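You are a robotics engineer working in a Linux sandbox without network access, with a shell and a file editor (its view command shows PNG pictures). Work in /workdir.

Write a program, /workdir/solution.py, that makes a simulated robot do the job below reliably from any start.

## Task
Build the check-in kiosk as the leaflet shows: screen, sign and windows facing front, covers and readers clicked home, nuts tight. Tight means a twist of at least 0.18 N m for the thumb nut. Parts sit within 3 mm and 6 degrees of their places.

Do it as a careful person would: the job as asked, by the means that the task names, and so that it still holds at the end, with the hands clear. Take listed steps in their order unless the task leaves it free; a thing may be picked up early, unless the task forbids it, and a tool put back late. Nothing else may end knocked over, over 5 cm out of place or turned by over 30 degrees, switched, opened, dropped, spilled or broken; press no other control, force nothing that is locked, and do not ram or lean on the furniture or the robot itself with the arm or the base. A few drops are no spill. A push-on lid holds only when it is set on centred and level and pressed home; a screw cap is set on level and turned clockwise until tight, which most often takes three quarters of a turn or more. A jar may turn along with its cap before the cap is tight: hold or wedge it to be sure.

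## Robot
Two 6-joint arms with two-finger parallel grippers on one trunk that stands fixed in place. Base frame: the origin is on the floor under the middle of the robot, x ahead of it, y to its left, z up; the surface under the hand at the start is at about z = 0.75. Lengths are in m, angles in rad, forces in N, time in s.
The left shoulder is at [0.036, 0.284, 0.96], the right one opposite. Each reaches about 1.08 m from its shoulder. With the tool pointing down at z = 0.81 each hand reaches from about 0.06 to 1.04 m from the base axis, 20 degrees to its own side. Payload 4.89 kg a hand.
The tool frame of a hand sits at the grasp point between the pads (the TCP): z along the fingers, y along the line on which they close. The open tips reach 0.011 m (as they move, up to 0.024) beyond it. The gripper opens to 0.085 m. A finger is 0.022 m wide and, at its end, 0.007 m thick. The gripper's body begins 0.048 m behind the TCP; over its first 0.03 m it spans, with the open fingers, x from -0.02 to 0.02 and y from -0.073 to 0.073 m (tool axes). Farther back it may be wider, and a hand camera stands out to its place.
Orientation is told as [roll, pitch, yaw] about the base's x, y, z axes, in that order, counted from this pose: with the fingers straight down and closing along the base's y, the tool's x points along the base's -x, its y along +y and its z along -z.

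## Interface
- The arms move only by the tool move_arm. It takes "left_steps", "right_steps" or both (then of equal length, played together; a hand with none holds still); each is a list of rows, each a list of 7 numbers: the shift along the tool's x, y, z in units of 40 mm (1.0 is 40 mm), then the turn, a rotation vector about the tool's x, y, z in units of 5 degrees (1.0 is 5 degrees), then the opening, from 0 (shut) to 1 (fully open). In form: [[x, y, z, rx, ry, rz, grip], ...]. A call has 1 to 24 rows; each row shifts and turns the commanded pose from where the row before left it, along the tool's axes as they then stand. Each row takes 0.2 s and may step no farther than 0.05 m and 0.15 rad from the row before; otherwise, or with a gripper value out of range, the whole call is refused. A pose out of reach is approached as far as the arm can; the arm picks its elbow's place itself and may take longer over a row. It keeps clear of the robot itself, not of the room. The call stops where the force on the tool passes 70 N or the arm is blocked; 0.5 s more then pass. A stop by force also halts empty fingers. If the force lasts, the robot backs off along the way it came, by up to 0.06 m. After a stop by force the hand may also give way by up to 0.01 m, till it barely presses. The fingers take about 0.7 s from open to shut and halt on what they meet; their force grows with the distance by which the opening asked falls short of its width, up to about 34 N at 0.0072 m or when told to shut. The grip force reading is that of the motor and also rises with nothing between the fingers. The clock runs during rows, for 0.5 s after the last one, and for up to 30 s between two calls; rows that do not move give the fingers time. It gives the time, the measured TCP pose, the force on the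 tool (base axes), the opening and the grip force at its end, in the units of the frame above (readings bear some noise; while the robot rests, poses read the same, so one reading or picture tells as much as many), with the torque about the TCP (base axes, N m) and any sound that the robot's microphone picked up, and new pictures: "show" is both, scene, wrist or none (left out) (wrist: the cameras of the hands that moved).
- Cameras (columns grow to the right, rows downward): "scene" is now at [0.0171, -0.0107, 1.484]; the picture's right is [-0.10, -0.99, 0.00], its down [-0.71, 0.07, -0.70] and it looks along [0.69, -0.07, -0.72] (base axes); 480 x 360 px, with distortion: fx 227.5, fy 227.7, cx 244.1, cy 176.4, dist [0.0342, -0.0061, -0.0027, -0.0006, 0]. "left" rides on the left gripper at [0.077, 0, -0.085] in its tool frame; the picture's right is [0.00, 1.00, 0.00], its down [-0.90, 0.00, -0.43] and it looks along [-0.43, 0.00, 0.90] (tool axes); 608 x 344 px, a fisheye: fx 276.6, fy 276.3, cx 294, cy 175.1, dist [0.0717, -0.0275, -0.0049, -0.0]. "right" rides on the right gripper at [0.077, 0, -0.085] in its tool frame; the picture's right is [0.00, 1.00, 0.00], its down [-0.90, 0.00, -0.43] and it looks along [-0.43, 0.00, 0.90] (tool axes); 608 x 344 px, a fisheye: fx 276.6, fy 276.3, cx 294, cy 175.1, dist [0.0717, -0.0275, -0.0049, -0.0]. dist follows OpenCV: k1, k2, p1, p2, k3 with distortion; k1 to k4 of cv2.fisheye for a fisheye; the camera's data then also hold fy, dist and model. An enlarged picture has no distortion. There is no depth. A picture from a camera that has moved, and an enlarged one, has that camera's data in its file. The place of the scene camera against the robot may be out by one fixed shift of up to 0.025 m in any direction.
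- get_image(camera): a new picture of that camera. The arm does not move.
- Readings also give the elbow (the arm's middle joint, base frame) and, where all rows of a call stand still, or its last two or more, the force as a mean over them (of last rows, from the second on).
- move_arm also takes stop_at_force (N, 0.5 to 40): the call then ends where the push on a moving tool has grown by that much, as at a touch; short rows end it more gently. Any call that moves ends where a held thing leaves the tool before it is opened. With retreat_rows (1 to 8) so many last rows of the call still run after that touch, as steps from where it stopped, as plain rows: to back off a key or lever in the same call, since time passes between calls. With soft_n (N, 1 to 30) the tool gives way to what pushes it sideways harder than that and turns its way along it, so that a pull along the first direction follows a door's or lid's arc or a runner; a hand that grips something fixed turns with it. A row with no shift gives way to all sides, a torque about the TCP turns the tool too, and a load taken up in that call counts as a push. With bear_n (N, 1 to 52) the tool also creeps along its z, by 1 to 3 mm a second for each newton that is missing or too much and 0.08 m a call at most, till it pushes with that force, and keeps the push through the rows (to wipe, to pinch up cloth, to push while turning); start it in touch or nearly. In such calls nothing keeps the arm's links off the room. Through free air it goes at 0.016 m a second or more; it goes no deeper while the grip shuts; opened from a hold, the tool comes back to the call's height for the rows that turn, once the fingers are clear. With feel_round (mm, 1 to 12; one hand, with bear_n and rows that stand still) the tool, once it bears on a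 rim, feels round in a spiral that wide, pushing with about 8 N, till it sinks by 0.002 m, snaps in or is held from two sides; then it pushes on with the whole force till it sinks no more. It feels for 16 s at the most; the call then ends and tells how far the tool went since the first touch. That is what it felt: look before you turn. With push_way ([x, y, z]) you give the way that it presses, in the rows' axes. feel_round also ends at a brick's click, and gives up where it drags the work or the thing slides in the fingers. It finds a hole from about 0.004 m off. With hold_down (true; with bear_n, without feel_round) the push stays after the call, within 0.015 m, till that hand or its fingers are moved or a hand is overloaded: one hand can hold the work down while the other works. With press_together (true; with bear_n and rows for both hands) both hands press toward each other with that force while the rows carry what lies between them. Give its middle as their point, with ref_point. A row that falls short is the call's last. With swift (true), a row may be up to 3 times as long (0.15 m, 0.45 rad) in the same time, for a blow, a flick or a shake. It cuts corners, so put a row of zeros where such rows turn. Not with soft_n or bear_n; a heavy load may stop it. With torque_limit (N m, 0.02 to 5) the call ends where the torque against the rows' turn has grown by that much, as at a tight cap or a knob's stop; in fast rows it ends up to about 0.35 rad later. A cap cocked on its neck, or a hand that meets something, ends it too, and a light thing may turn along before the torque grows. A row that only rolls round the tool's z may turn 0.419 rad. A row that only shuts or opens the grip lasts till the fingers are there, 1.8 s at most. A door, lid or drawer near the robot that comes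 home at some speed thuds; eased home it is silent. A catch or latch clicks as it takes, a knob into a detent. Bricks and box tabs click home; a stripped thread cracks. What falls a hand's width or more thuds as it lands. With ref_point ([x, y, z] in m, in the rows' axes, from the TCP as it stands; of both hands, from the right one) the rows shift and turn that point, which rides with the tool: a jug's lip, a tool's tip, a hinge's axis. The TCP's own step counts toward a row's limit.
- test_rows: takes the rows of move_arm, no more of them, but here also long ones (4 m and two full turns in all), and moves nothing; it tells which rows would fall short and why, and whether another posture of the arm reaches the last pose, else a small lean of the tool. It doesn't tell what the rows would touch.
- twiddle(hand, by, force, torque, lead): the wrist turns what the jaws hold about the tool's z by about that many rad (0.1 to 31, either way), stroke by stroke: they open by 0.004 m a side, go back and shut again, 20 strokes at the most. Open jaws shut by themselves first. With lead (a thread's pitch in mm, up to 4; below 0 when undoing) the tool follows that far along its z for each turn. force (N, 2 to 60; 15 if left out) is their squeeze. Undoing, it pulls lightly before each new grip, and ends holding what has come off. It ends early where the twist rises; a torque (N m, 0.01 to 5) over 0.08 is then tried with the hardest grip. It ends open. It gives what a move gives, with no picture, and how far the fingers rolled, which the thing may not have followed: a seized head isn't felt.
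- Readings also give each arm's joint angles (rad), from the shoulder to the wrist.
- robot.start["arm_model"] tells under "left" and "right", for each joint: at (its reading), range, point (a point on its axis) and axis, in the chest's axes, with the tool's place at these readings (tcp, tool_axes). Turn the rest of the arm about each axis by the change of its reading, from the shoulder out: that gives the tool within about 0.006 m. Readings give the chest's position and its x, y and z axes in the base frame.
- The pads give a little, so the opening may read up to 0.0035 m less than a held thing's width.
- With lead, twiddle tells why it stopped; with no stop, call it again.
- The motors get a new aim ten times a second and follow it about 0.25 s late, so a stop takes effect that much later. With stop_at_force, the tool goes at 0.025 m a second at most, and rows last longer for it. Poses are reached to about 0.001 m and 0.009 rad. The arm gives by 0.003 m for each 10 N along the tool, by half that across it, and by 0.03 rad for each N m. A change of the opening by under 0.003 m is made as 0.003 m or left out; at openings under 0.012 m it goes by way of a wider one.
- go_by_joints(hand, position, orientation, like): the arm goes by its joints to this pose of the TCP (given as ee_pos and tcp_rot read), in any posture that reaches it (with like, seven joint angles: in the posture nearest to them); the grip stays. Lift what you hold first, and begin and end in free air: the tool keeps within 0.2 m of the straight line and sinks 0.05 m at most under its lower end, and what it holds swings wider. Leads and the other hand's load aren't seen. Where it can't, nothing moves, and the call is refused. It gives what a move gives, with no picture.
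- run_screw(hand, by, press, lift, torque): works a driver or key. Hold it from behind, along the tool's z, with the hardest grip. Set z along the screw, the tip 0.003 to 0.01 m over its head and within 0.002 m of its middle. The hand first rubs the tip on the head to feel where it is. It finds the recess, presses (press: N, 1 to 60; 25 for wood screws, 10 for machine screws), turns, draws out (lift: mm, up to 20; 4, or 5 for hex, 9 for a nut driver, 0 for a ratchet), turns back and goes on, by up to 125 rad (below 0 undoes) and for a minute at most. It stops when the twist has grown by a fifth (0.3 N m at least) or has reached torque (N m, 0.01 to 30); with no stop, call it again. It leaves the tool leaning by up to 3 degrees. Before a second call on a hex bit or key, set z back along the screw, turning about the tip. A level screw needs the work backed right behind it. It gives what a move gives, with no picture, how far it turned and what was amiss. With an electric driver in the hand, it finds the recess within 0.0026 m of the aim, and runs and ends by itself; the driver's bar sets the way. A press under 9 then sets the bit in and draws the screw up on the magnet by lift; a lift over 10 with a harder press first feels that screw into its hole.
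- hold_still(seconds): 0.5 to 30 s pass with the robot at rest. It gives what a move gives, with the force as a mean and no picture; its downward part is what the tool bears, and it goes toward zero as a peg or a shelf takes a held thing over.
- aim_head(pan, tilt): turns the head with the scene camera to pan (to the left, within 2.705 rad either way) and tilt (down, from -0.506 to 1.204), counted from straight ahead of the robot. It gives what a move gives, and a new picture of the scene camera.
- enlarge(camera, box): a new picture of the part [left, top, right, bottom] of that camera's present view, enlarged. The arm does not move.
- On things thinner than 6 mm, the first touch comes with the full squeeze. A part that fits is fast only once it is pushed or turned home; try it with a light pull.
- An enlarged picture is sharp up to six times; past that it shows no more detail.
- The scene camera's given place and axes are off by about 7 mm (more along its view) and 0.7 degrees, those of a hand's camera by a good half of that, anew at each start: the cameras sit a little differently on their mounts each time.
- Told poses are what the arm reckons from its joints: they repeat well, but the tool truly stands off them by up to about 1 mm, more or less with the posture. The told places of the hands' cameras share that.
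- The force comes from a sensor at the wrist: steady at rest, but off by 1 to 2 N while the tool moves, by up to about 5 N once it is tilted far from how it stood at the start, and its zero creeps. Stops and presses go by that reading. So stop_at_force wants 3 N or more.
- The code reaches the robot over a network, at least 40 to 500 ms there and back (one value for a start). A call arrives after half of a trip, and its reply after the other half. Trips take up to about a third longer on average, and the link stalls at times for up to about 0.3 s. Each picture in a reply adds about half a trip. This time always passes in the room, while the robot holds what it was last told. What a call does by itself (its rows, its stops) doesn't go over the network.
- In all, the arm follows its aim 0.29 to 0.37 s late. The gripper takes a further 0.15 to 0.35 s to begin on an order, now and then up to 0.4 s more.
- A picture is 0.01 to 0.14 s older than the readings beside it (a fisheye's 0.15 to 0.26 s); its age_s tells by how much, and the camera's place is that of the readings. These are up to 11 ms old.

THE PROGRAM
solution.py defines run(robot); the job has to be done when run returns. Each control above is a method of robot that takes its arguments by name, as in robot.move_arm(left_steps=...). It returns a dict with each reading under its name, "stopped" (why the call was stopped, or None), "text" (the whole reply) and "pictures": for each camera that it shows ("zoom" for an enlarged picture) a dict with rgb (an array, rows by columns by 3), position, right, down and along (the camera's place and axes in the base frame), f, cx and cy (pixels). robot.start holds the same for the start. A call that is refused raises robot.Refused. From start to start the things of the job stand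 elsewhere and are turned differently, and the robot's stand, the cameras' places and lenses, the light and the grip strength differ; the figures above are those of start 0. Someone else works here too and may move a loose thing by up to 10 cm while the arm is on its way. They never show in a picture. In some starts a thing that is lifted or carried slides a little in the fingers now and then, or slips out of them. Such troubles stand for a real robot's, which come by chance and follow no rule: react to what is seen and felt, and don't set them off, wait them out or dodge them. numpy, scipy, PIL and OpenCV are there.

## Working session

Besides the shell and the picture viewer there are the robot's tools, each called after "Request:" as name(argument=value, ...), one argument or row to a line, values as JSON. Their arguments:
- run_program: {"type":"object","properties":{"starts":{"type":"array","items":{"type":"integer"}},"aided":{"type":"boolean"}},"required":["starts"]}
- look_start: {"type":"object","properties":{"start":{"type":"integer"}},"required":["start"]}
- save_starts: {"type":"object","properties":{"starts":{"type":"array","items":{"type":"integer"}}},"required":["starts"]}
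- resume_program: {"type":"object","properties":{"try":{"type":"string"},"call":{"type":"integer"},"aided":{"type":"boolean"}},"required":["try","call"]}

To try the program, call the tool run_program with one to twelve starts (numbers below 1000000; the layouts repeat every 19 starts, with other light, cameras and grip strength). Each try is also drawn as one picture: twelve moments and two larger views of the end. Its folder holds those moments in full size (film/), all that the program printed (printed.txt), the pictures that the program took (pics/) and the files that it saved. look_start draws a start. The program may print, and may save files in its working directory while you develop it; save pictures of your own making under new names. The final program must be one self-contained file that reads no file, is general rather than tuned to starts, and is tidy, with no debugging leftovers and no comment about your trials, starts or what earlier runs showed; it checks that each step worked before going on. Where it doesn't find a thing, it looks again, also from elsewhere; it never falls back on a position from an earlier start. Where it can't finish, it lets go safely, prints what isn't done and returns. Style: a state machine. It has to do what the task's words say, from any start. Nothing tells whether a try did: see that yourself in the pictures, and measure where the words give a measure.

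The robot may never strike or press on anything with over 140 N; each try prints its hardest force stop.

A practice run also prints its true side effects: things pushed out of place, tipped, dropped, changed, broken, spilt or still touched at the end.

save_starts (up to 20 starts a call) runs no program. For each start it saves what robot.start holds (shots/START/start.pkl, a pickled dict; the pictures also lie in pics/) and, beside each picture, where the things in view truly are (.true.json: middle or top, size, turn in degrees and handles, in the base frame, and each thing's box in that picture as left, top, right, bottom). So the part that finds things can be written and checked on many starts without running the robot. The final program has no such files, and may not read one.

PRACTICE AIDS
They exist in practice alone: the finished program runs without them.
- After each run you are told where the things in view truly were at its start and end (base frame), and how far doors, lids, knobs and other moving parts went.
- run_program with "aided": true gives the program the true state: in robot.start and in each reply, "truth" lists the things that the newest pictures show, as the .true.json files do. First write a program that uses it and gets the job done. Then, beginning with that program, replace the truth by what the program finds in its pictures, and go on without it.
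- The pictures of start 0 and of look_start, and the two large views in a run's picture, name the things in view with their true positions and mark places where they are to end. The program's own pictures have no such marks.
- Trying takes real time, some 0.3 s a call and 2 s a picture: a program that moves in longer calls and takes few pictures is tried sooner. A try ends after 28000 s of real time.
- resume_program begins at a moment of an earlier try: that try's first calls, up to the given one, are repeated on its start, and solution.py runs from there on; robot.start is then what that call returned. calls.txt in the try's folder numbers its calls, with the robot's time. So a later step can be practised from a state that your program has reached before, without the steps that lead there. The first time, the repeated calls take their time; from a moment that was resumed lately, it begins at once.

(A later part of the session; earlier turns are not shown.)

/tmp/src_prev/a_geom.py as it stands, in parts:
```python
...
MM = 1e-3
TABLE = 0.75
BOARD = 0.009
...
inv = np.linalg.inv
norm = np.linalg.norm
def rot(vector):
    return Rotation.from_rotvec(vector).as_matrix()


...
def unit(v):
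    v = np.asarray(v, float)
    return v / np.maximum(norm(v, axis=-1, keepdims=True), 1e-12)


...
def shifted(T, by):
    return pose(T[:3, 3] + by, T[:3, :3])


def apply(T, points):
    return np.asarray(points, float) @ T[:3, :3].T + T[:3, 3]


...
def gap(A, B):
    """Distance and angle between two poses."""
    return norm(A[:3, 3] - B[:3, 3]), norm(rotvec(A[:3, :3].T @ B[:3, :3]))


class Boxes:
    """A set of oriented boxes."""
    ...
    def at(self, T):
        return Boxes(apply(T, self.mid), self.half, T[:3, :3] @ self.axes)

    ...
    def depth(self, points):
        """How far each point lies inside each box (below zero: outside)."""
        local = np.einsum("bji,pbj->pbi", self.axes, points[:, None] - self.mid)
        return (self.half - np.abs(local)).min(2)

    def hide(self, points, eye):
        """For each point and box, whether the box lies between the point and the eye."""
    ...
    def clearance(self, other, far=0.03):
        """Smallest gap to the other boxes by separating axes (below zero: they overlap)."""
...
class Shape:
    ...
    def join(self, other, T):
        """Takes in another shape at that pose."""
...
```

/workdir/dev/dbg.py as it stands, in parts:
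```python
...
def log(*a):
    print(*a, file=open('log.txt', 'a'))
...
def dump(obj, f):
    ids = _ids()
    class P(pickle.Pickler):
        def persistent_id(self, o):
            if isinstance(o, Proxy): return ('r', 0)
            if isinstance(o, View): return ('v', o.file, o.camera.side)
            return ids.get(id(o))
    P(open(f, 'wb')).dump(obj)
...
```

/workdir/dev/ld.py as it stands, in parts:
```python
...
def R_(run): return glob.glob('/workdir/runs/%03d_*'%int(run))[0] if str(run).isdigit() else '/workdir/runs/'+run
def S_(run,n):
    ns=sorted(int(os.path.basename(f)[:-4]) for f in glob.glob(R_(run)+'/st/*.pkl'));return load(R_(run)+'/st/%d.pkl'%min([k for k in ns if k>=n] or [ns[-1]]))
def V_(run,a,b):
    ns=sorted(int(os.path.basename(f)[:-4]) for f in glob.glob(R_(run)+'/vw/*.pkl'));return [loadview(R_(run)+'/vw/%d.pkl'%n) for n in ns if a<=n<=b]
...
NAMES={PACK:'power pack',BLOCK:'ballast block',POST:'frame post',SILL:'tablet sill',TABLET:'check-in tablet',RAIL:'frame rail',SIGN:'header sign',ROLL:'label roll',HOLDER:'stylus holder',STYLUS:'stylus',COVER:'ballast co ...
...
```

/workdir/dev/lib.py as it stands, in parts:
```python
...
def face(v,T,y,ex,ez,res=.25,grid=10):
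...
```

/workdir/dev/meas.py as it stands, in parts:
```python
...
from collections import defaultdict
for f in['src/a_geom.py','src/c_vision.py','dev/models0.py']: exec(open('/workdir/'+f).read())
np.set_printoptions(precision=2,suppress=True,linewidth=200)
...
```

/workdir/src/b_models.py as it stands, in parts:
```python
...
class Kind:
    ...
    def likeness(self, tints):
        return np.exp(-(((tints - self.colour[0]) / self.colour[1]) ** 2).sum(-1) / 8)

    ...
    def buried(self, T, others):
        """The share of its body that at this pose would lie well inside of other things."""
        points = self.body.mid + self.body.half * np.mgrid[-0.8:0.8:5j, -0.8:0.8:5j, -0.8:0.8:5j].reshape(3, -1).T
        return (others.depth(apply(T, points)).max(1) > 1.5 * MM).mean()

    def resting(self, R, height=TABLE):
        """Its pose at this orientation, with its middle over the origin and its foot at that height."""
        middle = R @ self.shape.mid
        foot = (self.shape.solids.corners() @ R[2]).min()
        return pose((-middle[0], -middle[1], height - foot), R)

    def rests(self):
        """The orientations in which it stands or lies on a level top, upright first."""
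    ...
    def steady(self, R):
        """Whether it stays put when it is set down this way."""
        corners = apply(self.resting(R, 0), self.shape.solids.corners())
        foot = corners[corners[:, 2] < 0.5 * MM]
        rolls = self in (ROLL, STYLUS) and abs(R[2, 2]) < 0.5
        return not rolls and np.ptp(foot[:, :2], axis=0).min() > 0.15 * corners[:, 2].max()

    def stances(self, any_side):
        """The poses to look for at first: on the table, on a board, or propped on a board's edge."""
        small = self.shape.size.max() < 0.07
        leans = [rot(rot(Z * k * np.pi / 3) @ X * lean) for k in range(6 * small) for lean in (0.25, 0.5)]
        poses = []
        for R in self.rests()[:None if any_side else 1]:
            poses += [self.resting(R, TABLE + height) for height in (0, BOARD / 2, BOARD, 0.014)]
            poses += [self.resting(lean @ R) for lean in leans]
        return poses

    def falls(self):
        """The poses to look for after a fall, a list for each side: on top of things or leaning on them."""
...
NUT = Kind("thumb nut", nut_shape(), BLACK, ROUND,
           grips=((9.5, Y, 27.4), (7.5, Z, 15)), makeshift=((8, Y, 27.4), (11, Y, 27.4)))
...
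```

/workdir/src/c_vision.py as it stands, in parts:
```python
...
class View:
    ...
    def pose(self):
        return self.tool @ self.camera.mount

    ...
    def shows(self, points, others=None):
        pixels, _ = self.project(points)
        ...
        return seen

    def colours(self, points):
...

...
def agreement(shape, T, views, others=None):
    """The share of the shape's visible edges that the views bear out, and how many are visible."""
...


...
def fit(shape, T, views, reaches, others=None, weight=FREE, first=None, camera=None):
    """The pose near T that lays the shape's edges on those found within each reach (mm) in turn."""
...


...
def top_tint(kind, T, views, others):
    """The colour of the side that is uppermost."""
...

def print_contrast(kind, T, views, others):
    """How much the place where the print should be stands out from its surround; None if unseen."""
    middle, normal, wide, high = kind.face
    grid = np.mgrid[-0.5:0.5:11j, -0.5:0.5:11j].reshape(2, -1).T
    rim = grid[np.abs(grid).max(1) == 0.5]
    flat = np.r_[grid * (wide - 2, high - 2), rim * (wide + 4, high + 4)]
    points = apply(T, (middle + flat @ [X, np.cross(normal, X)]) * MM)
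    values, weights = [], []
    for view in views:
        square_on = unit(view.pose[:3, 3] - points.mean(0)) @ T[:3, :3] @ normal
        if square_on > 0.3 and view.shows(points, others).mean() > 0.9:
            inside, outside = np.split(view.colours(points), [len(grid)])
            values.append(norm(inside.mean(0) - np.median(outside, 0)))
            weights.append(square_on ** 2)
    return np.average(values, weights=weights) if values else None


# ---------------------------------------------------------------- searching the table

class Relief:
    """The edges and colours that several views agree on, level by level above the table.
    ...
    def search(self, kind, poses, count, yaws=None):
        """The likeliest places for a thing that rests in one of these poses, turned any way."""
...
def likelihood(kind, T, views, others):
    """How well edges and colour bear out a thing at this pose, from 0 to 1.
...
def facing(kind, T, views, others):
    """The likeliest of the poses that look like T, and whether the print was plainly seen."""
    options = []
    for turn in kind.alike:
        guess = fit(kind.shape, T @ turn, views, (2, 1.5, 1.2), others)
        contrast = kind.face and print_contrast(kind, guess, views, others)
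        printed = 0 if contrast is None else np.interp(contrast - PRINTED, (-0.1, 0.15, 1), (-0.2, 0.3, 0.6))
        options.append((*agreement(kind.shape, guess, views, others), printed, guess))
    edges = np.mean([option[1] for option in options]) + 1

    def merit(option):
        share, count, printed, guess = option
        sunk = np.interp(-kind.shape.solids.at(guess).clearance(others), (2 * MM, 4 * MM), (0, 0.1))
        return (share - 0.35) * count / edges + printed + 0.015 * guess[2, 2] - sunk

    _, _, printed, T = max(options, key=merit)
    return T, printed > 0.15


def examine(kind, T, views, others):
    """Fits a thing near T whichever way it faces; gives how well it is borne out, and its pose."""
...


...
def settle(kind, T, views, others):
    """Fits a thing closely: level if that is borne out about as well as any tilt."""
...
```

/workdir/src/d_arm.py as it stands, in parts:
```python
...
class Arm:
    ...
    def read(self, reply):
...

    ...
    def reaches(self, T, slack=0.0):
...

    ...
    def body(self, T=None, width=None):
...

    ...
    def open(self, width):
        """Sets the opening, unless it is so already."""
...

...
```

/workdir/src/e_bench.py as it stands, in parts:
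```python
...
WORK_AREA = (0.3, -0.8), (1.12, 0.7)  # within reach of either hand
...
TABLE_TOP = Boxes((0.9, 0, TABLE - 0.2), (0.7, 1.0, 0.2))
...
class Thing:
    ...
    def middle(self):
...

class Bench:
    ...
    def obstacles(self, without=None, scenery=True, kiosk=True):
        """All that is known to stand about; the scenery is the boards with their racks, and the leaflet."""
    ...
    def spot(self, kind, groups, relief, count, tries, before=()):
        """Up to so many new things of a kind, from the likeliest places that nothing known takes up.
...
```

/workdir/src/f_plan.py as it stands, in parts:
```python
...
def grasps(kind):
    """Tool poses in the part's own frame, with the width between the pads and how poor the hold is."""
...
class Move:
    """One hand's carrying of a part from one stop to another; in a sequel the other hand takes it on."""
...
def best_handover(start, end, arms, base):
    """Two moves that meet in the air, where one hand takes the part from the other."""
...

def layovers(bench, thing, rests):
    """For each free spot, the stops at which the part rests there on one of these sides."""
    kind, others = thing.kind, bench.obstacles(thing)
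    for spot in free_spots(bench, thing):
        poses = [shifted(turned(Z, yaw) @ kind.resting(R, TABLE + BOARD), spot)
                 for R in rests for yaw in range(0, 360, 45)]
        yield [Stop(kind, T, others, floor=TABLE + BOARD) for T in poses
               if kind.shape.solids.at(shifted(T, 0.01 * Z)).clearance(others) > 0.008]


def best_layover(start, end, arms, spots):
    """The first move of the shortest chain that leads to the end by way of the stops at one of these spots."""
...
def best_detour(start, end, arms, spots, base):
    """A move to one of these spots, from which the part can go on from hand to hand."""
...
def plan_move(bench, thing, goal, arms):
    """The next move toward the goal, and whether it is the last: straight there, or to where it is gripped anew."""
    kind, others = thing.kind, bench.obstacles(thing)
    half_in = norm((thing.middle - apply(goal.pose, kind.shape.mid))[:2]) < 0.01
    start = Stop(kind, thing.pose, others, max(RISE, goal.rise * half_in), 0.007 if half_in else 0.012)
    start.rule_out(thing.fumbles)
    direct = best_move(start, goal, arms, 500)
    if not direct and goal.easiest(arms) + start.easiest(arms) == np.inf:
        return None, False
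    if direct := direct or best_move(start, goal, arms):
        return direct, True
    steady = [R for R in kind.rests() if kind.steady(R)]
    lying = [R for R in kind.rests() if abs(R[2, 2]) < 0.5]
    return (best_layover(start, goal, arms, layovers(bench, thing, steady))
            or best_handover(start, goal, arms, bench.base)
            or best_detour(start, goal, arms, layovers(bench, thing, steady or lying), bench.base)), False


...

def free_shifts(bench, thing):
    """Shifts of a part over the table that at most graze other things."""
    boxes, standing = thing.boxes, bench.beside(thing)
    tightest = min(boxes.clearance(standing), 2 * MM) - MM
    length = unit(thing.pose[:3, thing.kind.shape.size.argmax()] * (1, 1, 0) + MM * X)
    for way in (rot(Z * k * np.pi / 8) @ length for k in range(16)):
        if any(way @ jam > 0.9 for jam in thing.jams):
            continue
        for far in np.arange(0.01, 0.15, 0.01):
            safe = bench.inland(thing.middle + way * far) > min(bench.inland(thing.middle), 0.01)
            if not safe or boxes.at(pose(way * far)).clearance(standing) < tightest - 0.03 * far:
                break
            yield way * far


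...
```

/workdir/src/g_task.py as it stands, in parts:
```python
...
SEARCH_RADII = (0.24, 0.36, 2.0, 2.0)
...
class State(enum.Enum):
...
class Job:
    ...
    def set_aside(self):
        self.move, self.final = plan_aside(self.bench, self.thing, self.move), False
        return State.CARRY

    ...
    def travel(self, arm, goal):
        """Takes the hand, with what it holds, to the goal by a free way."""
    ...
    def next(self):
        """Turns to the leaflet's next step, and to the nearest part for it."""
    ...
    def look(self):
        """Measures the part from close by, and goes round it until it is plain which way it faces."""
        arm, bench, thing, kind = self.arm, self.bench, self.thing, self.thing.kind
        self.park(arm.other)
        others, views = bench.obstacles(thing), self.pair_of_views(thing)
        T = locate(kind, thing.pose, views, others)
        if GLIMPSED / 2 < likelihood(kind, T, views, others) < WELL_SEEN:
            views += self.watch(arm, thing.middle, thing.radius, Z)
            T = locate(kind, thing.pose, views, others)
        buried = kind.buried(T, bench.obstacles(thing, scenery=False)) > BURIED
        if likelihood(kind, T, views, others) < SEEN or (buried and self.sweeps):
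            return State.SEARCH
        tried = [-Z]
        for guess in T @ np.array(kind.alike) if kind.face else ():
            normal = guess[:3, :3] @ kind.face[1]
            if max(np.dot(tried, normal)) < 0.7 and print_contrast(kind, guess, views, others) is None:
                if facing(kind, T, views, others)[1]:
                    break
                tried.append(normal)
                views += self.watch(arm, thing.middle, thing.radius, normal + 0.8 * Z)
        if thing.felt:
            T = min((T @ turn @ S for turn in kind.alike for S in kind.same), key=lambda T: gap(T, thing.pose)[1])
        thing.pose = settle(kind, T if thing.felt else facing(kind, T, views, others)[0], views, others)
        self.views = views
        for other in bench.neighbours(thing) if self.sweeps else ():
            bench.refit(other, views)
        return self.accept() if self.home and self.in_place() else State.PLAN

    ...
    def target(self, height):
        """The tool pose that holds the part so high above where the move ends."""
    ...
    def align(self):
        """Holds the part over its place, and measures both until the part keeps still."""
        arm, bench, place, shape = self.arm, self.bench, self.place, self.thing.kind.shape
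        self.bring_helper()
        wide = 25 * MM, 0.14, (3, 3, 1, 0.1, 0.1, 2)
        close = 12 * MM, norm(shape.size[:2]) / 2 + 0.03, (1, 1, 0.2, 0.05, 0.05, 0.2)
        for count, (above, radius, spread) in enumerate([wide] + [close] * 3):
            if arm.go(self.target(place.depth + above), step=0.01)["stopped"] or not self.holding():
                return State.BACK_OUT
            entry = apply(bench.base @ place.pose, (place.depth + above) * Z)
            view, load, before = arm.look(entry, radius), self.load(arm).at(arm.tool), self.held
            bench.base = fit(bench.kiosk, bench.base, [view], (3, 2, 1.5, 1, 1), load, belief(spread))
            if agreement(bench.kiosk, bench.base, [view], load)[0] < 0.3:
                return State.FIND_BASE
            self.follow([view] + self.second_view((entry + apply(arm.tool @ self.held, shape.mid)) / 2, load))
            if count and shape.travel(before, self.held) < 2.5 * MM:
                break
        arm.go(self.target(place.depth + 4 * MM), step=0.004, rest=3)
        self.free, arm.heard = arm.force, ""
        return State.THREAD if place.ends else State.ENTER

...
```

```bash
cd /workdir && cat > dev/t19.py <<'E'
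exec(open('/workdir/dev/ld.py').read())
run='054_start79';job,st=S_(run,488);b=job.bench;V=job.first_views
for x in b.loose: print(x.kind.name,(x.middle*1e3).round(1),x.pose[2,:3].round(2),'%.3f'%likelihood(x.kind,x.pose,V,b.obstacles(x)),'leaflet depth %.1f'%(1e3*b.leaflet.depth(x.middle[None]).max()))
for p in ((0.61,-0.274),(0.593,-0.352)):
    T=shifted(NUT.resting(rot(X*np.pi*0),TABLE+BOARD),np.r_[p,0]);s,T=examine(NUT,T,V,Boxes());print(s,agreement(NUT.shape,T,V),top_tint(NUT,T,V,Boxes()),NUT.likeness(top_tint(NUT,T,V,Boxes())),T[2,:3])
print(job.arms[0].camera.plate,job.arms[1].camera.plate)
r=Relief(V,*WORK_AREA)
for s,T in r.search(NUT,NUT.stances(False),14): print(round(float(s)),apply(T,NUT.shape.mid),'%.2f'%examine(NUT,T,V,TABLE_TOP+b.leaflet)[0])
E
OMP_NUM_THREADS=1 python dev/t19.py
```

```text
sign [758.  289.3 781.8] [-0.03  0.09  1.  ] 0.175 leaflet depth -122.6
printer cover [ 739.7 -312.2  780.4] [0.01 0.01 1.  ] 0.472 leaflet depth -175.1
blue reader [ 740.4 -232.7  785.1] [0.07 0.05 1.  ] 0.590 leaflet depth -168.6
stylus [ 817.2 -239.   807.5] [ 0.01 -0.01  1.  ] 0.657 leaflet depth -114.5
orange reader [ 839.8 -319.1  774.7] [-0.    1.    0.01] 0.556 leaflet depth -87.0
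label roll [575.1 -83.7 765.3] [-0.01 -0.03  1.  ] 0.561 leaflet depth -285.2
thumb nut [ 937.5 -214.2  762.8] [0.37 0.25 0.89] 0.550 leaflet depth 10.0
thumb nut [ 593.3 -352.2  767.1] [ 0.04 -0.01  1.  ] 0.495 leaflet depth -298.5
stylus holder [ 892.  -373.   773.3] [-0.1  -0.06  0.99] 0.382 leaflet depth -71.0
0.49111630217938956 (np.float64(0.4907565848573669), 675) [ 0.026 -0.025 -0.438] 0.9987194 [ 0.057 -0.047  0.997]
0.49935584486558104 (np.float64(0.49989407997327934), 611) [ 0.027 -0.025 -0.449] 0.99820554 [0.064 0.018 0.998]
[4.849 4.876 4.919] [4.965 5.    5.007]
175 [ 0.61  -0.274  0.766] 0.49
170 [ 0.592 -0.352  0.766] 0.50
130 [ 0.666 -0.11   0.76 ] 0.40
119 [ 0.654 -0.118  0.762] 0.38
107 [ 0.798 -0.118  0.76 ] 0.27
106 [0.822 0.05  0.76 ] 0.29
104 [0.822 0.02  0.762] 0.27
104 [ 0.812 -0.054  0.76 ] 0.26
104 [0.702 0.356 0.76 ] 0.34
99 [ 0.798 -0.098  0.762] 0.23
98 [0.826 0.036 0.76 ] 0.24
97 [ 0.784 -0.124  0.762] 0.29
96 [ 0.812 -0.022  0.762] 0.25
95 [0.524 0.146 0.762] 0.27
```

```bash
cd /workdir && cat > dev/t20.py <<'E'
# collects the candidates of each sweep of SEARCH, with what the run finally took as the part
exec(open('/workdir/dev/ld.py').read())
os.makedirs('/tmp/cand',exist_ok=True)
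for run in sys.argv[1:]:
    L=[l.split() for l in open(R_(run)+'/log.txt') if l[0].isdigit()]
    for i,(a,nx) in enumerate(zip(L,L[1:])):
        if a[1]!='SEARCH' or int(nx[0])-int(a[0])<4 or os.path.exists('/tmp/cand/%s_%s.pkl'%(run,a[0])): continue
        t0=time.time();job,st=S_(run,int(a[0]))
        if st is not State.SEARCH and job.thing is None: continue
        b,kind=job.bench,job.place.kind;views=V_(run,int(a[0])+1,int(nx[0]))
        after,_=S_(run,int(nx[0]));lost,sweeps=after.lost_at,after.sweeps-1
        for v in views: v.camera=[x for x in job.arms if x.side==v.camera.side][0].camera
        if job.thing in b.loose: b.loose.remove(job.thing)
        true=None
        for x in L[i:]:
            if x[1]=='NEXT': break
            if x[1]=='LIFT': true=S_(run,int(x[0]))[0].thing.middle;break
        if true is None:
            ts=[t['centre'] for v in views for t in v.truth or [] if t['name']==NAMES.get(kind)];ts=[np.array(c) for c in ts if all(norm(o.middle-c)>.015 for o in b.loose)]
            true=ts[-1] if ts else None
        middle,radius=(Z,2.0) if lost is None else (lost,SEARCH_RADII[sweeps]);low,high=(np.clip(middle[:2]+way*radius,*WORK_AREA) for way in (-1,1))
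        relief=Relief(views,low,high,b.obstacles());known,taken=b.obstacles(),b.obstacles(scenery=False);out=[]
        for poses in kind.falls():
            free=((s,T) for s,T in relief.search(kind,poses,300) if kind.shape.solids.at(T).clearance(taken)>-0.012)
            for votes,T in itertools.islice(free,30):
                score,T=examine(kind,T,views,known)
                if score>.28:
                    m=apply(T,kind.shape.mid);vs=[v for v in views if v.shows(m[None])[0] or kind.shape.size.max()>.1]
                    out.append(dict(votes=float(votes),score=score,before=likelihood(kind,T,job.first_views,known),n=agreement(kind.shape,T,vs,known)[1],nv=len(vs),buried=kind.buried(T,taken),
                      drop=[kind.shape.solids.at(shifted(T,-d*MM*Z)).clearance(known) for d in (0,4,8)],leaf=bool(b.leaflet.hide(m[None],m+Z).any()),far=norm((m-middle)[:2]),off=np.inf if true is None else norm(m-true),m=m))
        pickle.dump((kind.name,sweeps,true,out),open('/tmp/cand/%s_%s.pkl'%(run,a[0]),'wb'));print(run,a[0],kind.name,sweeps,len(out),sum(o['off']<.012 for o in out),'%.0fs'%(time.time()-t0),flush=True)
        del relief,views,job,after
E
(OMP_NUM_THREADS=1 nohup python dev/t20.py 054_start79 054_start76 054_start75 054_start77 054_start78 054_start80 053_start69 053_start70 053_start72 053_start73 053_start74 050_start58 050_start60 050_start62 050_start64 050_start66 050_start68 > /tmp/t20.txt 2>&1 &) ; cat src/a_geom.py | sed -n 60,160p; cat src/d_arm.py
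```

```text
    return np.arctan2(T[1, 0], T[0, 0])


def angle(a, b):
    return np.arctan2(norm(np.cross(a, b)), a @ b)


def swing(a, b):
    """Rotation vector of the shortest turn from direction a to direction b."""
    return unit(np.cross(a, b)) * angle(a, b)


def gap(A, B):
    """Distance and angle between two poses."""
    return norm(A[:3, 3] - B[:3, 3]), norm(rotvec(A[:3, :3].T @ B[:3, :3]))


class Boxes:
    """A set of oriented boxes."""

    def __init__(self, mid=(), half=(), axes=None):
        self.mid = np.reshape(mid, (-1, 3)).astype(float)
        self.half = np.reshape(half, (-1, 3)).astype(float)
        self.axes = np.tile(np.eye(3), (len(self.mid), 1, 1)) if axes is None else axes

    def __len__(self):
        return len(self.mid)

    def __getitem__(self, which):
        return Boxes(self.mid[which], self.half[which], self.axes[which].reshape(-1, 3, 3))

    def __add__(self, other):
        return Boxes(np.r_[self.mid, other.mid], np.r_[self.half, other.half],
                     np.r_[self.axes, other.axes])

    def at(self, T):
        return Boxes(apply(T, self.mid), self.half, T[:3, :3] @ self.axes)

    def grown(self, by):
        return Boxes(self.mid, self.half + by, self.axes)

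    def corners(self):
        signs = np.array(list(itertools.product((-1, 1), repeat=3)))
        reach = np.einsum("bij,bcj->bci", self.axes, self.half[:, None] * signs)
        return (self.mid[:, None] + reach).reshape(-1, 3)

    def above(self, height):
        """Those that reach higher than this."""
        return self[self.corners()[:, 2].reshape(-1, 8).max(1) > height]

    def depth(self, points):
        """How far each point lies inside each box (below zero: outside)."""
        local = np.einsum("bji,pbj->pbi", self.axes, points[:, None] - self.mid)
        return (self.half - np.abs(local)).min(2)

    def hide(self, points, eye):
        """For each point and box, whether the box lies between the point and the eye."""
        start = np.einsum("bji,bj->bi", self.axes, eye - self.mid)
        ray = ((points - eye) @ self.axes).transpose(1, 0, 2)
        ray[np.abs(ray) < 1e-9] = 1e-9
        half = self.half - 0.4 * MM
        a, b = (-half - start) / ray, (half - start) / ray
        enter, leave = np.minimum(a, b).max(2), np.maximum(a, b).min(2)
        return (enter < leave) & (enter < 1) & (leave > 0)

    def clearance(self, other, far=0.03):
        """Smallest gap to the other boxes by separating axes (below zero: they overlap)."""
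        apart = other.mid[None] - self.mid[:, None]
        span, other_span = (np.einsum("bij,bj->bi", np.abs(s.axes), s.half) for s in (self, other))
        i, j = np.nonzero((np.abs(apart) - span[:, None] - other_span).max(2) < far)
        if not len(i):
            return far
        A, B = self.axes[i].transpose(0, 2, 1), other.axes[j].transpose(0, 2, 1)
        ways = np.concatenate([A, B, np.cross(A[:, :, None], B[:, None]).reshape(-1, 9, 3)], 1)
        length = norm(ways, axis=2)
        gaps = (np.abs(ways @ apart[i, j][..., None])
                - np.abs(ways @ self.axes[i]) @ self.half[i][..., None]
                - np.abs(ways @ other.axes[j]) @ other.half[j][..., None])[..., 0]
        gaps = np.where(length > 0.01, gaps / np.maximum(length, 0.01), -1.0)
        return min(far, gaps.max(1).min())


class Shape:
    """A thing's solids and the edges that a camera sees of it, written in millimetres.

    Each edge sample holds the centre of its rounding, its direction, the normals of the two
    faces that meet there, the rounding's radius and the solid that it belongs to.
    """

    def __init__(self, spacing=4.0):
        self.spacing = spacing
        self.solids = Boxes()
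        self.samples = np.zeros((0, 14))

    def _add(self, centre, along, first, second, radius):
        centre = np.atleast_2d(centre)
        columns = [np.broadcast_to(v, centre.shape) for v in (centre * MM, along, first, second)]
        extra = np.ones((len(centre), 1)) * np.c_[radius * MM, 0 * radius + len(self.solids) - 1]
        self.samples = np.r_[self.samples, np.hstack(columns + [extra])]

    def _spread(self, length):


# ---------------------------------------------------------------- the arms

FULL_OPEN = 0.085
UPPER_ARM, FOREARM, WRIST_SIDE, WRIST_LINK, HAND = 0.425, 0.392, 0.134, 0.1, 0.242
ROLL_LIMIT = 2.98


def tip_reach(width):
    """How far the fingertips stand beyond the TCP at this opening."""
    return np.sqrt(0.0575 ** 2 - (width / 2 - 0.0055) ** 2) - 0.033


def finger_boxes(width):
    half, tip = width / 2, tip_reach(width)
    rows = [((0, half + 0.004, tip - 0.0055), (0.011, 0.004, 0.0055)),
            ((0, half + 0.0075, tip - 0.0245), (0.011, 0.0075, 0.0135)),
            ((0, half + 0.016, tip - 0.052), (0.019, 0.016, 0.014)),
            ((0, 0.033 + half / 8, -0.07), (0.02, 0.033 + half / 8, 0.026))]
    mids = np.array([m for m, _ in rows])
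    return Boxes(np.r_[mids, mids * (1, -1, 1)], [h for _, h in rows] * 2)


def bar(start, end, radius, side):
    along = unit(end - start)
    side = unit(side - along * (side @ along))
    return Boxes((start + end) / 2, (radius, radius, norm(end - start) / 2),
                 np.c_[side, np.cross(along, side), along][None])


HAND_BOXES = (Boxes([(0, 0, -0.17), (-0.04, 0, -0.1)], [(0.04, 0.04, 0.08), (0.014, 0.02, 0.025)])
              + Boxes((0, 0, -0.015), (0.016, 0.016, 0.016)).at(CAMERA)
              + bar(np.array([0.03, 0, -0.12]), np.array([0.08, 0, -0.1]), 0.008, Y))


def hand_boxes(width):
    return finger_boxes(width) + HAND_BOXES


class Arm:
    """One arm: its kinematics, its latest readings and its camera."""

    def __init__(self, robot, side):
        self.robot, self.side = robot, side
        self.mirror = np.array([1.0, 1.0 if side == "right" else -1.0, 1.0])
        first_joint = robot.start["arm_model"][side]["point"][0]
        self.shoulder = np.add(robot.start["chest position"], first_joint)
        self.lens = robot.start["pictures"][side]
        self.camera = Camera()
        self.parked = pose(np.array([0.36, -0.56, 1.12]) * self.mirror, FINGERS_DOWN)
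        self.grip = 1.0
        self.heard = ""
        self.other = None
        self.read(robot.start)

    def read(self, reply):
        turn = Rotation.from_euler("xyz", reply[self.side + "_tcp_rot"]).as_matrix()
        self.tool = pose(reply[self.side + "_ee_pos"], turn @ FINGERS_DOWN)
        self.force = np.array(reply.get(self.side + "_mean force", reply[self.side + "_ft_force"]))
        self.width = reply[self.side + "_grip_width"]

    def joints(self, T):
        """The elbow-up posture for a tool pose, or None where there is none."""
        x, z = T[:3, 0] * self.mirror, T[:3, 2] * self.mirror
        wrist = (T[:3, 3] - self.shoulder) * self.mirror - HAND * z
        out = np.hypot(wrist[0], wrist[1])
        if out < 0.25:
            return None
        pan = np.arctan2(wrist[1], wrist[0]) - np.arcsin(WRIST_SIDE / out)
        ahead, side = np.array([np.cos(pan), np.sin(pan), 0]), np.array([-np.sin(pan), np.cos(pan), 0])
        link = unit(np.cross(z, side))
        end = wrist - WRIST_LINK * link - WRIST_SIDE * side
        stretch = norm(end)
        if not 0.25 < stretch < UPPER_ARM + FOREARM - 0.006 or abs(z @ side) > 0.93:
            return None
        bend = np.arccos((UPPER_ARM ** 2 + stretch ** 2 - FOREARM ** 2) / (2 * UPPER_ARM * stretch))
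        rise = np.arctan2(end[2], end @ ahead) + bend
        elbow = UPPER_ARM * (np.cos(rise) * ahead + np.sin(rise) * Z)
        roll = np.arctan2(-x @ np.cross(z, link), -x @ link) * self.mirror[1]
        points = np.array([elbow, end, wrist]) * self.mirror + self.shoulder
        return dict(roll=roll, stretch=stretch, points=points, side=side * self.mirror,
                    link=link * self.mirror)

    def reaches(self, T, slack=0.0):
        joints = self.joints(T)
        return joints is not None and abs(joints["roll"]) < ROLL_LIMIT + slack

    def link_boxes(self, T):
        """The solids of the arm above the hand, for a tool pose."""
        joints = self.joints(T)
        if joints is None:
            return Boxes()
        (elbow, end, wrist), side, link = joints["points"], joints["side"], joints["link"]
        return (bar(self.shoulder + 0.138 * side, elbow + 0.138 * side, 0.06, side)
                + bar(elbow - 0.06 * side, elbow + 0.2 * side, 0.06, Z)
                + bar(elbow, end, 0.048, side)
                + bar(end - 0.06 * side, end + 0.1 * side, 0.042, link)
                + bar(wrist - 0.16 * link, wrist, 0.042, side)
                + bar(wrist - 0.06 * T[:3, 2], wrist + 0.05 * T[:3, 2], 0.042, link))

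    def body(self, T=None, width=None):
        T = self.tool if T is None else T
        return hand_boxes(self.width if width is None else width).at(T) + self.link_boxes(T)

    def line(self, A, B, step=0.045):
        """Poses from A to B, rolling the way round that the wrist's range allows."""
        lean = swing(A[:3, 2], B[:3, 2])
        twist = rotvec((rot(lean) @ A[:3, :3]).T @ B[:3, :3])[2]
        first, last = self.joints(A), self.joints(B)
        if first and last:
            twist += 2 * np.pi * np.round((last["roll"] - first["roll"] - twist) / (2 * np.pi))
        way = B[:3, 3] - A[:3, 3]
        count = int(np.ceil(max(norm(way) / step, np.hypot(norm(lean), twist) / 0.135, 1)))
        return [pose(A[:3, 3] + way * s, rot(lean * s) @ A[:3, :3] @ rot(Z * twist * s))
                for s in np.arange(1, count + 1) / count]

    def call(self, name, **arguments):
        reply = getattr(self.robot, name)(**arguments)
        self.read(reply)
        self.other.read(reply)
        self.heard += reply.get("heard") or ""
        return reply

    def play(self, path, **options):
        """Runs through the poses, from where the tool now is; ends early at a stop."""
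        rows = []
        for A, B in zip([self.tool] + path, path):
            step = inv(A) @ B
            row = [*step[:3, 3] / 0.04, *np.degrees(rotvec(step[:3, :3])) / 5, self.grip]
            rows.append([round(float(v), 5) for v in row])
        for start in range(0, len(rows), 24):
            reply = self.call("move_arm", **{self.side + "_steps": rows[start:start + 24]}, **options)
            if reply["stopped"]:
                break
        return reply

    def go(self, *poses, step=0.045, rest=2, **options):
        """Moves in straight lines through the poses, and rests there for so many rows."""
        path = []
        for A, B in zip((self.tool,) + poses, poses):
            path += [A] * bool(path) + self.line(A, B, step)
        return self.play(path + [path[-1]] * rest, **options)

    def open(self, width):
        """Sets the opening, unless it is so already."""
        grip = float(np.clip(width / FULL_OPEN, 0, 1))
        if grip != self.grip:
            self.grip = grip
            self.play([self.tool] * 3)

    def aim(self, target, distance, yaw, lean, above=0.15):
        """The tool pose whose camera sees the target along a ray leaning from straight down."""
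        ray = CAMERA[:3, :3] @ (0, -np.sin(above), np.cos(above))
        axes = rot(Z * yaw) @ FINGERS_DOWN @ rot(Y * (np.arctan2(-ray[0], ray[2]) - lean))
        return pose(target - axes @ (ray * distance + CAMERA[:3, 3]), axes)

    def look(self, target, radius):
        """An enlarged picture of the ball round the target."""
        local = apply(inv(self.tool @ self.camera.mount), target)
        off = angle(local, Z)
        bent = off * (1 + sum(k * off ** (2 * i + 2) for i, k in enumerate(self.lens["dist"][:4])))
        middle = np.array([self.lens["cx"], self.lens["cy"]]) + self.lens["f"] * bent * unit(local[:2])
        size = np.array(self.lens["rgb"].shape[1::-1])
        middle = np.clip(middle, 30, size - 30)
        half = np.minimum(max(self.lens["f"] * np.arctan(radius / norm(local)), 40),
                          np.minimum(middle, size - middle))
        box = [int(v) for v in (*(middle - half), *(middle + half))]
        picture = self.robot.enlarge(camera=self.side, box=box)["pictures"]["zoom"]
        fingers = finger_boxes(self.width).grown(0.002).at(self.tool)
        return View(picture, self.tool, self.camera, fingers + self.other.body())
```

```bash
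cd /workdir && python - <<'E'
p='src/c_vision.py';s=open(p).read()
old=s[s.index("def print_contrast"):s.index("# ---------------------------------------------------------------- searching the table")]
new='''def square_on(kind, T, views):
    """How squarely each of the views meets the side with the print."""
    middle, normal = apply(T, kind.body.mid[0]), T[:3, :3] @ kind.face[1]
    return [unit(view.pose[:3, 3] - middle) @ normal for view in views]


def print_contrast(kind, T, views, squareness, others):
    """How much the place where the print should be stands out from its surround; None if unseen."""
    middle, normal, wide, high = kind.face
    grid = np.mgrid[-0.5:0.5:11j, -0.5:0.5:11j].reshape(2, -1).T
    rim = grid[np.abs(grid).max(1) == 0.5]
    flat = np.r_[grid * (wide - 2, high - 2), rim * (wide + 4, high + 4)]
    points = apply(T, (middle + flat @ [X, np.cross(normal, X)]) * MM)
    values, weights = [], []
    for view, square in zip(views, squareness):
        if square > 0.35 and view.shows(points, others).mean() > 0.9:
            inside, outside = np.split(view.colours(points), [len(grid)])
            values.append(norm(inside.mean(0) - np.median(outside, 0)))
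            weights.append(square ** 2)
    return np.average(values, weights=weights) if values else None


'''
s=s.replace(old,new)
s=s.replace("contrast = kind.face and print_contrast(kind, guess, views, others)","contrast = kind.face and print_contrast(kind, guess, views, square_on(kind, T @ turn, views), others)")
open(p,'w').write(s)
p='src/g_task.py';s=open(p).read()
s=s.replace('''            if max(np.dot(tried, normal)) < 0.7 and print_contrast(kind, guess, views, others) is None:
''','''            unseen = print_contrast(kind, guess, views, square_on(kind, guess, views), others) is None
            if unseen and max(np.dot(tried, normal)) < 0.7:
''')
open(p,'w').write(s)
E
cat > dev/t21.py <<'E'
# facing: regression on the LOOKs of past runs
exec(open('/workdir/dev/ld.py').read())
for run in sys.argv[1:]:
    L=[l.split() for l in open(R_(run)+'/log.txt') if l[0].isdigit()]
    for a,nx in zip(L,L[1:]):
        if a[1]!='LOOK' or nx[1]!='PLAN': continue
        j2,_=S_(run,int(nx[0]));th=j2.thing;k=th.kind
        if not k.face: continue
        views=j2.views;others=j2.bench.obstacles(th);T=settle(k,th.pose,views[:2],others);ms=[]
        for turn in k.alike:
            g=fit(k.shape,T@turn,views,(2,1.5,1.2),others);c=print_contrast(k,g,views,square_on(k,T@turn,views),others)
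            ms.append('%.2f:%s'%(agreement(k.shape,g,views,others)[0],'-' if c is None else '%.2f'%c))
        F,plain=facing(k,T,views,others);off=min(gap(F@S,th.pose)[1] for S in k.same)
        print('DIFF' if off>.5 else 'same',run,a[0],k.name,len(views),'up %.0f'%th.pose[2,2],'felt'*bool(th.felt),plain,' '.join(ms[:8]),flush=True)
E
./dev.sh ''; OMP_NUM_THREADS=1 timeout 560 python dev/t21.py 054_start80 054_start75 054_start77 054_start78 053_start69 053_start70 053_start72 053_start73 053_start74 050_start58 050_start60 050_start62 050_start64 050_start66 050_start68 > /tmp/t21.txt 2>&1; grep -c same /tmp/t21.txt; grep -v "same.*True" /tmp/t21.txt; cat /tmp/t20.txt
```

```text
148
same 054_start80 631 orange reader 3 up 0  False 0.67:- 0.55:0.06 0.58:- 0.54:0.03 0.45:0.03 0.57:- 0.48:- 0.49:0.08
DIFF 054_start80 716 blue reader 3 up -1  True 0.53:0.41 0.52:0.01 0.63:0.00 0.71:0.74
same 054_start75 375 tablet 2 up 1  False 0.82:- 0.82:- 0.82:- 0.82:-
same 054_start75 630 orange reader 3 up -0  False 0.60:0.20 0.64:- 0.52:0.02 0.62:0.02 0.53:0.02 0.51:0.20 0.45:0.05 0.55:-
same 054_start75 649 orange reader 3 up -0  False 0.72:- 0.62:- 0.58:0.02 0.56:0.01 0.48:0.02 0.63:- 0.49:0.04 0.51:-
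same 054_start75 663 orange reader 3 up -0  False 0.70:- 0.65:0.01 0.63:0.10 0.57:0.06 0.49:0.07 0.60:- 0.53:0.05 0.55:0.03
same 054_start77 642 orange reader 4 up -0  False 0.77:- 0.65:0.01 0.70:0.14 0.62:0.04 0.53:0.03 0.66:- 0.61:0.13 0.61:0.01
same 054_start78 699 orange reader 2 up -0  False 0.68:- 0.68:0.05 0.63:0.05 0.57:0.05 0.50:0.05 0.60:- 0.56:0.08 0.59:0.05
same 053_start69 678 orange reader 3 up -0  False 0.70:- 0.53:0.07 0.61:- 0.55:0.08 0.49:0.06 0.61:- 0.51:- 0.48:0.07
same 053_start69 696 orange reader 4 up -0  False 0.73:- 0.64:0.01 0.66:0.04 0.58:0.03 0.50:0.03 0.62:- 0.57:0.04 0.55:0.01
same 053_start69 789 blue reader 4 up 1  False 0.62:- 0.54:- 0.43:- 0.49:-
DIFF 053_start70 440 tablet 2 up 1  False 0.81:- 0.81:- 0.81:- 0.81:-
same 053_start70 724 sign 2 up 1  False 0.82:- 0.82:- 0.82:- 0.82:-
same 053_start70 829 orange reader 3 up 0  False 0.72:- 0.64:0.00 0.65:- 0.58:0.08 0.50:0.08 0.62:- 0.56:- 0.54:0.00
same 053_start72 720 stylus holder 4 up -0  False 0.83:- 0.78:-
same 053_start72 821 orange reader 3 up -0  False 0.68:- 0.68:0.04 0.66:0.06 0.54:0.08 0.45:0.08 0.56:- 0.55:0.09 0.58:0.04
same 053_start73 600 sign 2 up 1  False 0.87:- 0.87:- 0.87:- 0.87:-
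same 053_start73 647 stylus holder 3 up -0  False 0.81:- 0.75:0.03
same 053_start73 731 orange reader 2 up -0  False 0.71:0.17 0.74:- 0.58:0.01 0.70:0.02 0.58:0.01 0.60:0.19 0.48:0.01 0.59:-
same 053_start73 747 orange reader 2 up -0  False 0.71:- 0.68:0.01 0.70:0.11 0.56:0.02 0.49:0.02 0.61:- 0.61:0.13 0.58:0.01
same 053_start74 601 sign 2 up 1  False 0.86:- 0.86:- 0.86:- 0.86:-
same 053_start74 691 orange reader 3 up -0  False 0.72:- 0.63:0.03 0.63:- 0.59:0.01 0.51:0.01 0.64:- 0.55:- 0.55:0.04
same 053_start74 712 orange reader 2 up -0  False 0.63:- 0.65:0.02 0.65:0.05 0.51:0.03 0.43:0.03 0.52:- 0.56:0.03 0.55:0.03
same 050_start58 566 orange reader 4 up -0  False 0.76:- 0.66:0.02 0.66:0.10 0.60:0.03 0.52:0.03 0.65:- 0.57:0.09 0.57:0.01
same 050_start60 573 orange reader 2 up 0  False 0.67:- 0.67:0.08 0.66:0.10 0.54:0.04 0.46:0.02 0.57:- 0.58:0.11 0.59:0.06
same 050_start60 592 orange reader 3 up -0  False 0.70:- 0.58:0.01 0.62:0.06 0.58:0.08 0.48:0.06 0.58:- 0.52:0.05 0.51:0.00
same 050_start60 711 orange reader 2 up -0  False 0.66:- 0.66:0.08 0.67:0.05 0.54:0.06 0.47:0.07 0.57:- 0.57:0.06 0.57:0.11
DIFF 050_start62 494 sign 2 up 1  False 0.89:- 0.89:- 0.89:- 0.89:-
same 050_start62 613 orange reader 3 up 0  False 0.61:- 0.62:0.06 0.63:0.06 0.49:0.05 0.43:0.06 0.53:- 0.52:0.06 0.51:0.09
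same 050_start62 634 orange reader 7 up 1  False 0.52:- 0.45:- 0.45:- 0.52:- 0.40:- 0.40:- 0.36:- 0.36:-
same 050_start62 674 orange reader 2 up -0  False 0.74:- 0.72:0.02 0.73:0.02 0.59:0.09 0.49:0.07 0.61:- 0.61:0.03 0.60:0.01
same 050_start64 690 orange reader 4 up -0  False 0.73:- 0.62:0.02 0.62:0.02 0.58:0.01 0.49:0.01 0.62:- 0.53:0.03 0.54:0.04
same 050_start64 788 blue reader 2 up -0  False 0.77:- 0.51:0.08 0.47:0.06 0.63:-
same 050_start64 798 blue reader 2 up -0  False 0.73:- 0.55:0.08 0.48:0.04 0.64:-
same 050_start64 810 blue reader 2 up -0  False 0.70:- 0.53:0.02 0.45:0.02 0.59:-
same 050_start64 848 blue reader 3 up 0  False 0.63:- 0.46:0.03 0.40:0.03 0.55:-
same 050_start64 919 blue reader 3 up 0  False 0.68:- 0.50:0.03 0.43:0.03 0.57:-
same 050_start64 933 blue reader 3 up 0  False 0.61:- 0.46:0.03 0.39:0.03 0.52:-
same 050_start64 947 blue reader 3 up -0  False 0.60:- 0.45:0.03 0.38:0.04 0.51:-
same 050_start64 961 blue reader 3 up -0  False 0.65:- 0.48:0.04 0.41:0.03 0.55:-
same 050_start64 1033 blue reader 3 up -0  False 0.63:- 0.47:0.03 0.39:0.03 0.53:-
same 050_start66 619 orange reader 4 up -0  False 0.68:- 0.59:0.03 0.63:0.04 0.55:0.02 0.47:0.02 0.58:- 0.51:0.05 0.49:0.02
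same 050_start68 529 stylus holder 4 up 0  False 0.85:- 0.81:0.03
054_start79 418 rail 0 23 3 90s
054_start79 496 thumb nut 0 24 0 17s
054_start79 517 thumb nut 1 24 3 17s
054_start79 584 thumb nut 2 22 2 48s
054_start79 681 thumb nut 3 21 2 43s
054_start76 318 sill 0 26 2 33s
054_start76 485 thumb nut 0 11 2 22s
```

```bash
cd /workdir && python - <<'E'
p='src/c_vision.py';s=open(p).read()
old=s[s.index("def square_on"):s.index("    middle, normal, wide, high = kind.face")]
new='''def sights(kind, T, views, least):
    """The views that meet the side with the print at least so squarely, each with how squarely it does."""
    middle, normal = apply(T, kind.body.mid[0]), T[:3, :3] @ kind.face[1]
    return [(view, square) for view in views if (square := unit(view.pose[:3, 3] - middle) @ normal) > least]


def print_contrast(kind, T, sighted, others):
    """How much the place where the print should be stands out from its surround; None if unseen."""
'''
s=s.replace(old,new)
s=s.replace('''    for view, square in zip(views, squareness):
        if square > 0.35 and view.shows''','''    for view, square in sighted:
        if view.shows''')
s=s.replace("print_contrast(kind, guess, views, square_on(kind, T @ turn, views), others)","print_contrast(kind, guess, sights(kind, T @ turn, views, 0.3), others)")
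open(p,'w').write(s)
p='src/g_task.py';s=open(p).read()
s=s.replace("print_contrast(kind, guess, views, square_on(kind, guess, views), others)","print_contrast(kind, guess, sights(kind, guess, views, 0.38), others)")
open(p,'w').write(s)
E
sed -i 's/print_contrast(k,g,views,square_on(k,T@turn,views),others)/print_contrast(k,g,sights(k,T@turn,views,.3),others)/' dev/t21.py
./dev.sh ''; cat > dev/t22.py <<'E'
# how close the hand comes to other things at the seat, with the hold as measured
exec(open('/workdir/dev/ld.py').read())
for run in sys.argv[1:]:
    L=[l.split() for l in open(R_(run)+'/log.txt') if l[0].isdigit()]
    for p,a in zip(L,L[1:]):
        if p[1]!='ALIGN': continue
        import types
        global loadview
        job,_=S_(run,int(a[0]))
        if job.held is None: continue
        T=job.target(0);o=job.obstacles(job.arm);w=job.move.width+job.move.end.opening
        print('%.1f %.1f turn %.1f %s %s %s %s reach %s'%(1e3*job.arm.body(T,job.move.width).clearance(o),1e3*job.arm.body(T,w).clearance(o),np.degrees(gap(T,job.move.put)[1]),run,a[0],a[1],job.place.kind.name,job.arm.reaches(T,.05)),flush=True)
E
cat >> dev/ld.py <<'E'
if os.environ.get('NOVIEWS'):
    import types
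    loadview=lambda f: types.SimpleNamespace(camera=types.SimpleNamespace(side='left'),file=f)
E
NOVIEWS=1 OMP_NUM_THREADS=1 timeout 500 python dev/t22.py $(ls runs | grep -E "^05[034]") > /tmp/t22.txt 2>&1; wc -l /tmp/t22.txt; sort -n /tmp/t22.txt | head -12; sort -k4 -n -r /tmp/t22.txt | head -12; grep -c False /tmp/t22.txt
```

```text
291 /tmp/t22.txt
-42.3 -42.3 turn 43.1 054_start80 771 BACK_OUT blue reader reach True
1.7 1.7 turn 1.6 050_start58 301 THREAD sill reach True
1.8 1.8 turn 7.3 050_start60 676 ENTER orange reader reach True
2.1 5.2 turn 0.6 050_start68 486 ENTER thumb nut reach True
2.3 2.9 turn 1.4 054_start75 472 ENTER thumb nut reach True
2.5 4.6 turn 0.5 050_start66 229 ENTER ballast cover reach True
2.6 4.8 turn 0.7 050_start64 489 ENTER thumb nut reach True
2.7 3.3 turn 0.5 050_start62 452 ENTER thumb nut reach True
2.8 4.7 turn 1.7 054_start78 537 ENTER thumb nut reach True
2.9 6.3 turn 0.8 050_start60 215 ENTER ballast cover reach True
2.9 6.4 turn 0.4 054_start80 248 ENTER ballast cover reach True
3.0 5.5 turn 0.9 050_start68 213 ENTER ballast cover reach True
-42.3 -42.3 turn 43.1 054_start80 771 BACK_OUT blue reader reach True
1.8 1.8 turn 7.3 050_start60 676 ENTER orange reader reach True
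15.1 13.1 turn 3.1 050_start60 659 ENTER orange reader reach True
5.4 6.5 turn 2.8 050_start58 644 ENTER blue reader reach True
5.9 7.0 turn 2.6 054_start80 757 ENTER blue reader reach True
5.5 6.7 turn 2.5 054_start78 772 ENTER blue reader reach True
6.4 7.5 turn 2.3 050_start68 700 ENTER blue reader reach True
6.9 7.6 turn 2.2 054_start77 687 ENTER orange reader reach True
6.9 8.0 turn 2.1 050_start68 688 ENTER blue reader reach True
6.3 7.0 turn 1.9 053_start70 873 ENTER orange reader reach True
6.2 7.4 turn 1.9 053_start69 816 ENTER blue reader reach True
16.7 13.2 turn 1.9 050_start60 645 ENTER orange reader reach True
0
```

```bash
cd /workdir && python - <<'E'
p='src/b_models.py';s=open(p).read()
s=s.replace('''    def stances(self, any_side):
''','''    def layings(self):
        """The orientations in which to set it down: those in which it stays put, or else on its side."""
        return [R for R in self.rests() if self.steady(R)] or [R for R in self.rests() if abs(R[2, 2]) < 0.5]

    def stances(self, any_side):
''')
open(p,'w').write(s)
p='src/f_plan.py';s=open(p).read()
old=s[s.index("    steady = [R for R in kind.rests() if kind.steady(R)]"):s.index("def free_shifts")]
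new='''    return (best_layover(start, goal, arms, layovers(bench, thing))
            or best_handover(start, goal, arms, bench.base)
            or best_detour(start, goal, arms, layovers(bench, thing), bench.base)), False


def plan_aside(bench, thing, move, held):
    """A move with the part held as it now is that takes it back, or else to a free spot."""
    apart = thing.kind.same[:, None] @ grasps(thing.kind)[0] - inv(held)
    n = (norm(apart[..., :3, :3], axis=(2, 3)) + 20 * norm(apart[..., :3, 3], axis=2)).min(0).argmin()
    stops = [move.start] * bool(move.start.rise) + [stop for stops in layovers(bench, thing) for stop in stops]
    moves = (Move(0, move.arm, k, move.start, stop) for k in (n, move.n) for stop in stops)
    return next((aside for aside in moves if aside.put is not None), move)


'''
s=s.replace(old,new)
s=s.replace('''def layovers(bench, thing, rests):
    """For each free spot, the stops at which the part rests there on one of these sides."""''','''def layovers(bench, thing):
    """For each free spot, the stops at which the part can be set down there."""''').replace("for R in rests for yaw in range(0, 360, 45)]","for R in kind.layings() for yaw in range(0, 360, 45)]")
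open(p,'w').write(s)
p='src/g_task.py';s=open(p).read()
s=s.replace("plan_aside(self.bench, self.thing, self.move), False","plan_aside(self.bench, self.thing, self.move, self.held), False")
s=s.replace('''            if count and shape.travel(before, self.held) < 2.5 * MM:
''','''            if not arm.reaches(self.target(0), 0.05) or arm.body(self.target(0)).clearance(self.obstacles(arm)) < -MM:
                return self.set_aside()
            if count and shape.travel(before, self.held) < 2.5 * MM:
''')
open(p,'w').write(s)
E
grep -n "plan_aside\|set_aside\|self.move.end\b" src/g_task.py; cat /tmp/t20.txt | tail -n +8
```

```text
72:        for stop in (self.move.start, self.move.end):
81:        return state if self.misfits % 3 or not self.holding() else self.set_aside()
83:    def set_aside(self):
84:        self.move, self.final = plan_aside(self.bench, self.thing, self.move, self.held), False
270:        return self.set_aside() if self.move.put is None else self.again(State.CARRY)
393:        goal = self.bench.base @ self.place.pose if self.final else self.move.end.pose
406:        if not (self.park(self.arm.other) and self.travel(self.arm, self.target(self.move.end.rise))):
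505:                return self.set_aside()
643:            self.set_aside()
054_start76 517 thumb nut 1 29 2 28s
054_start76 552 thumb nut 2 25 2 40s
```

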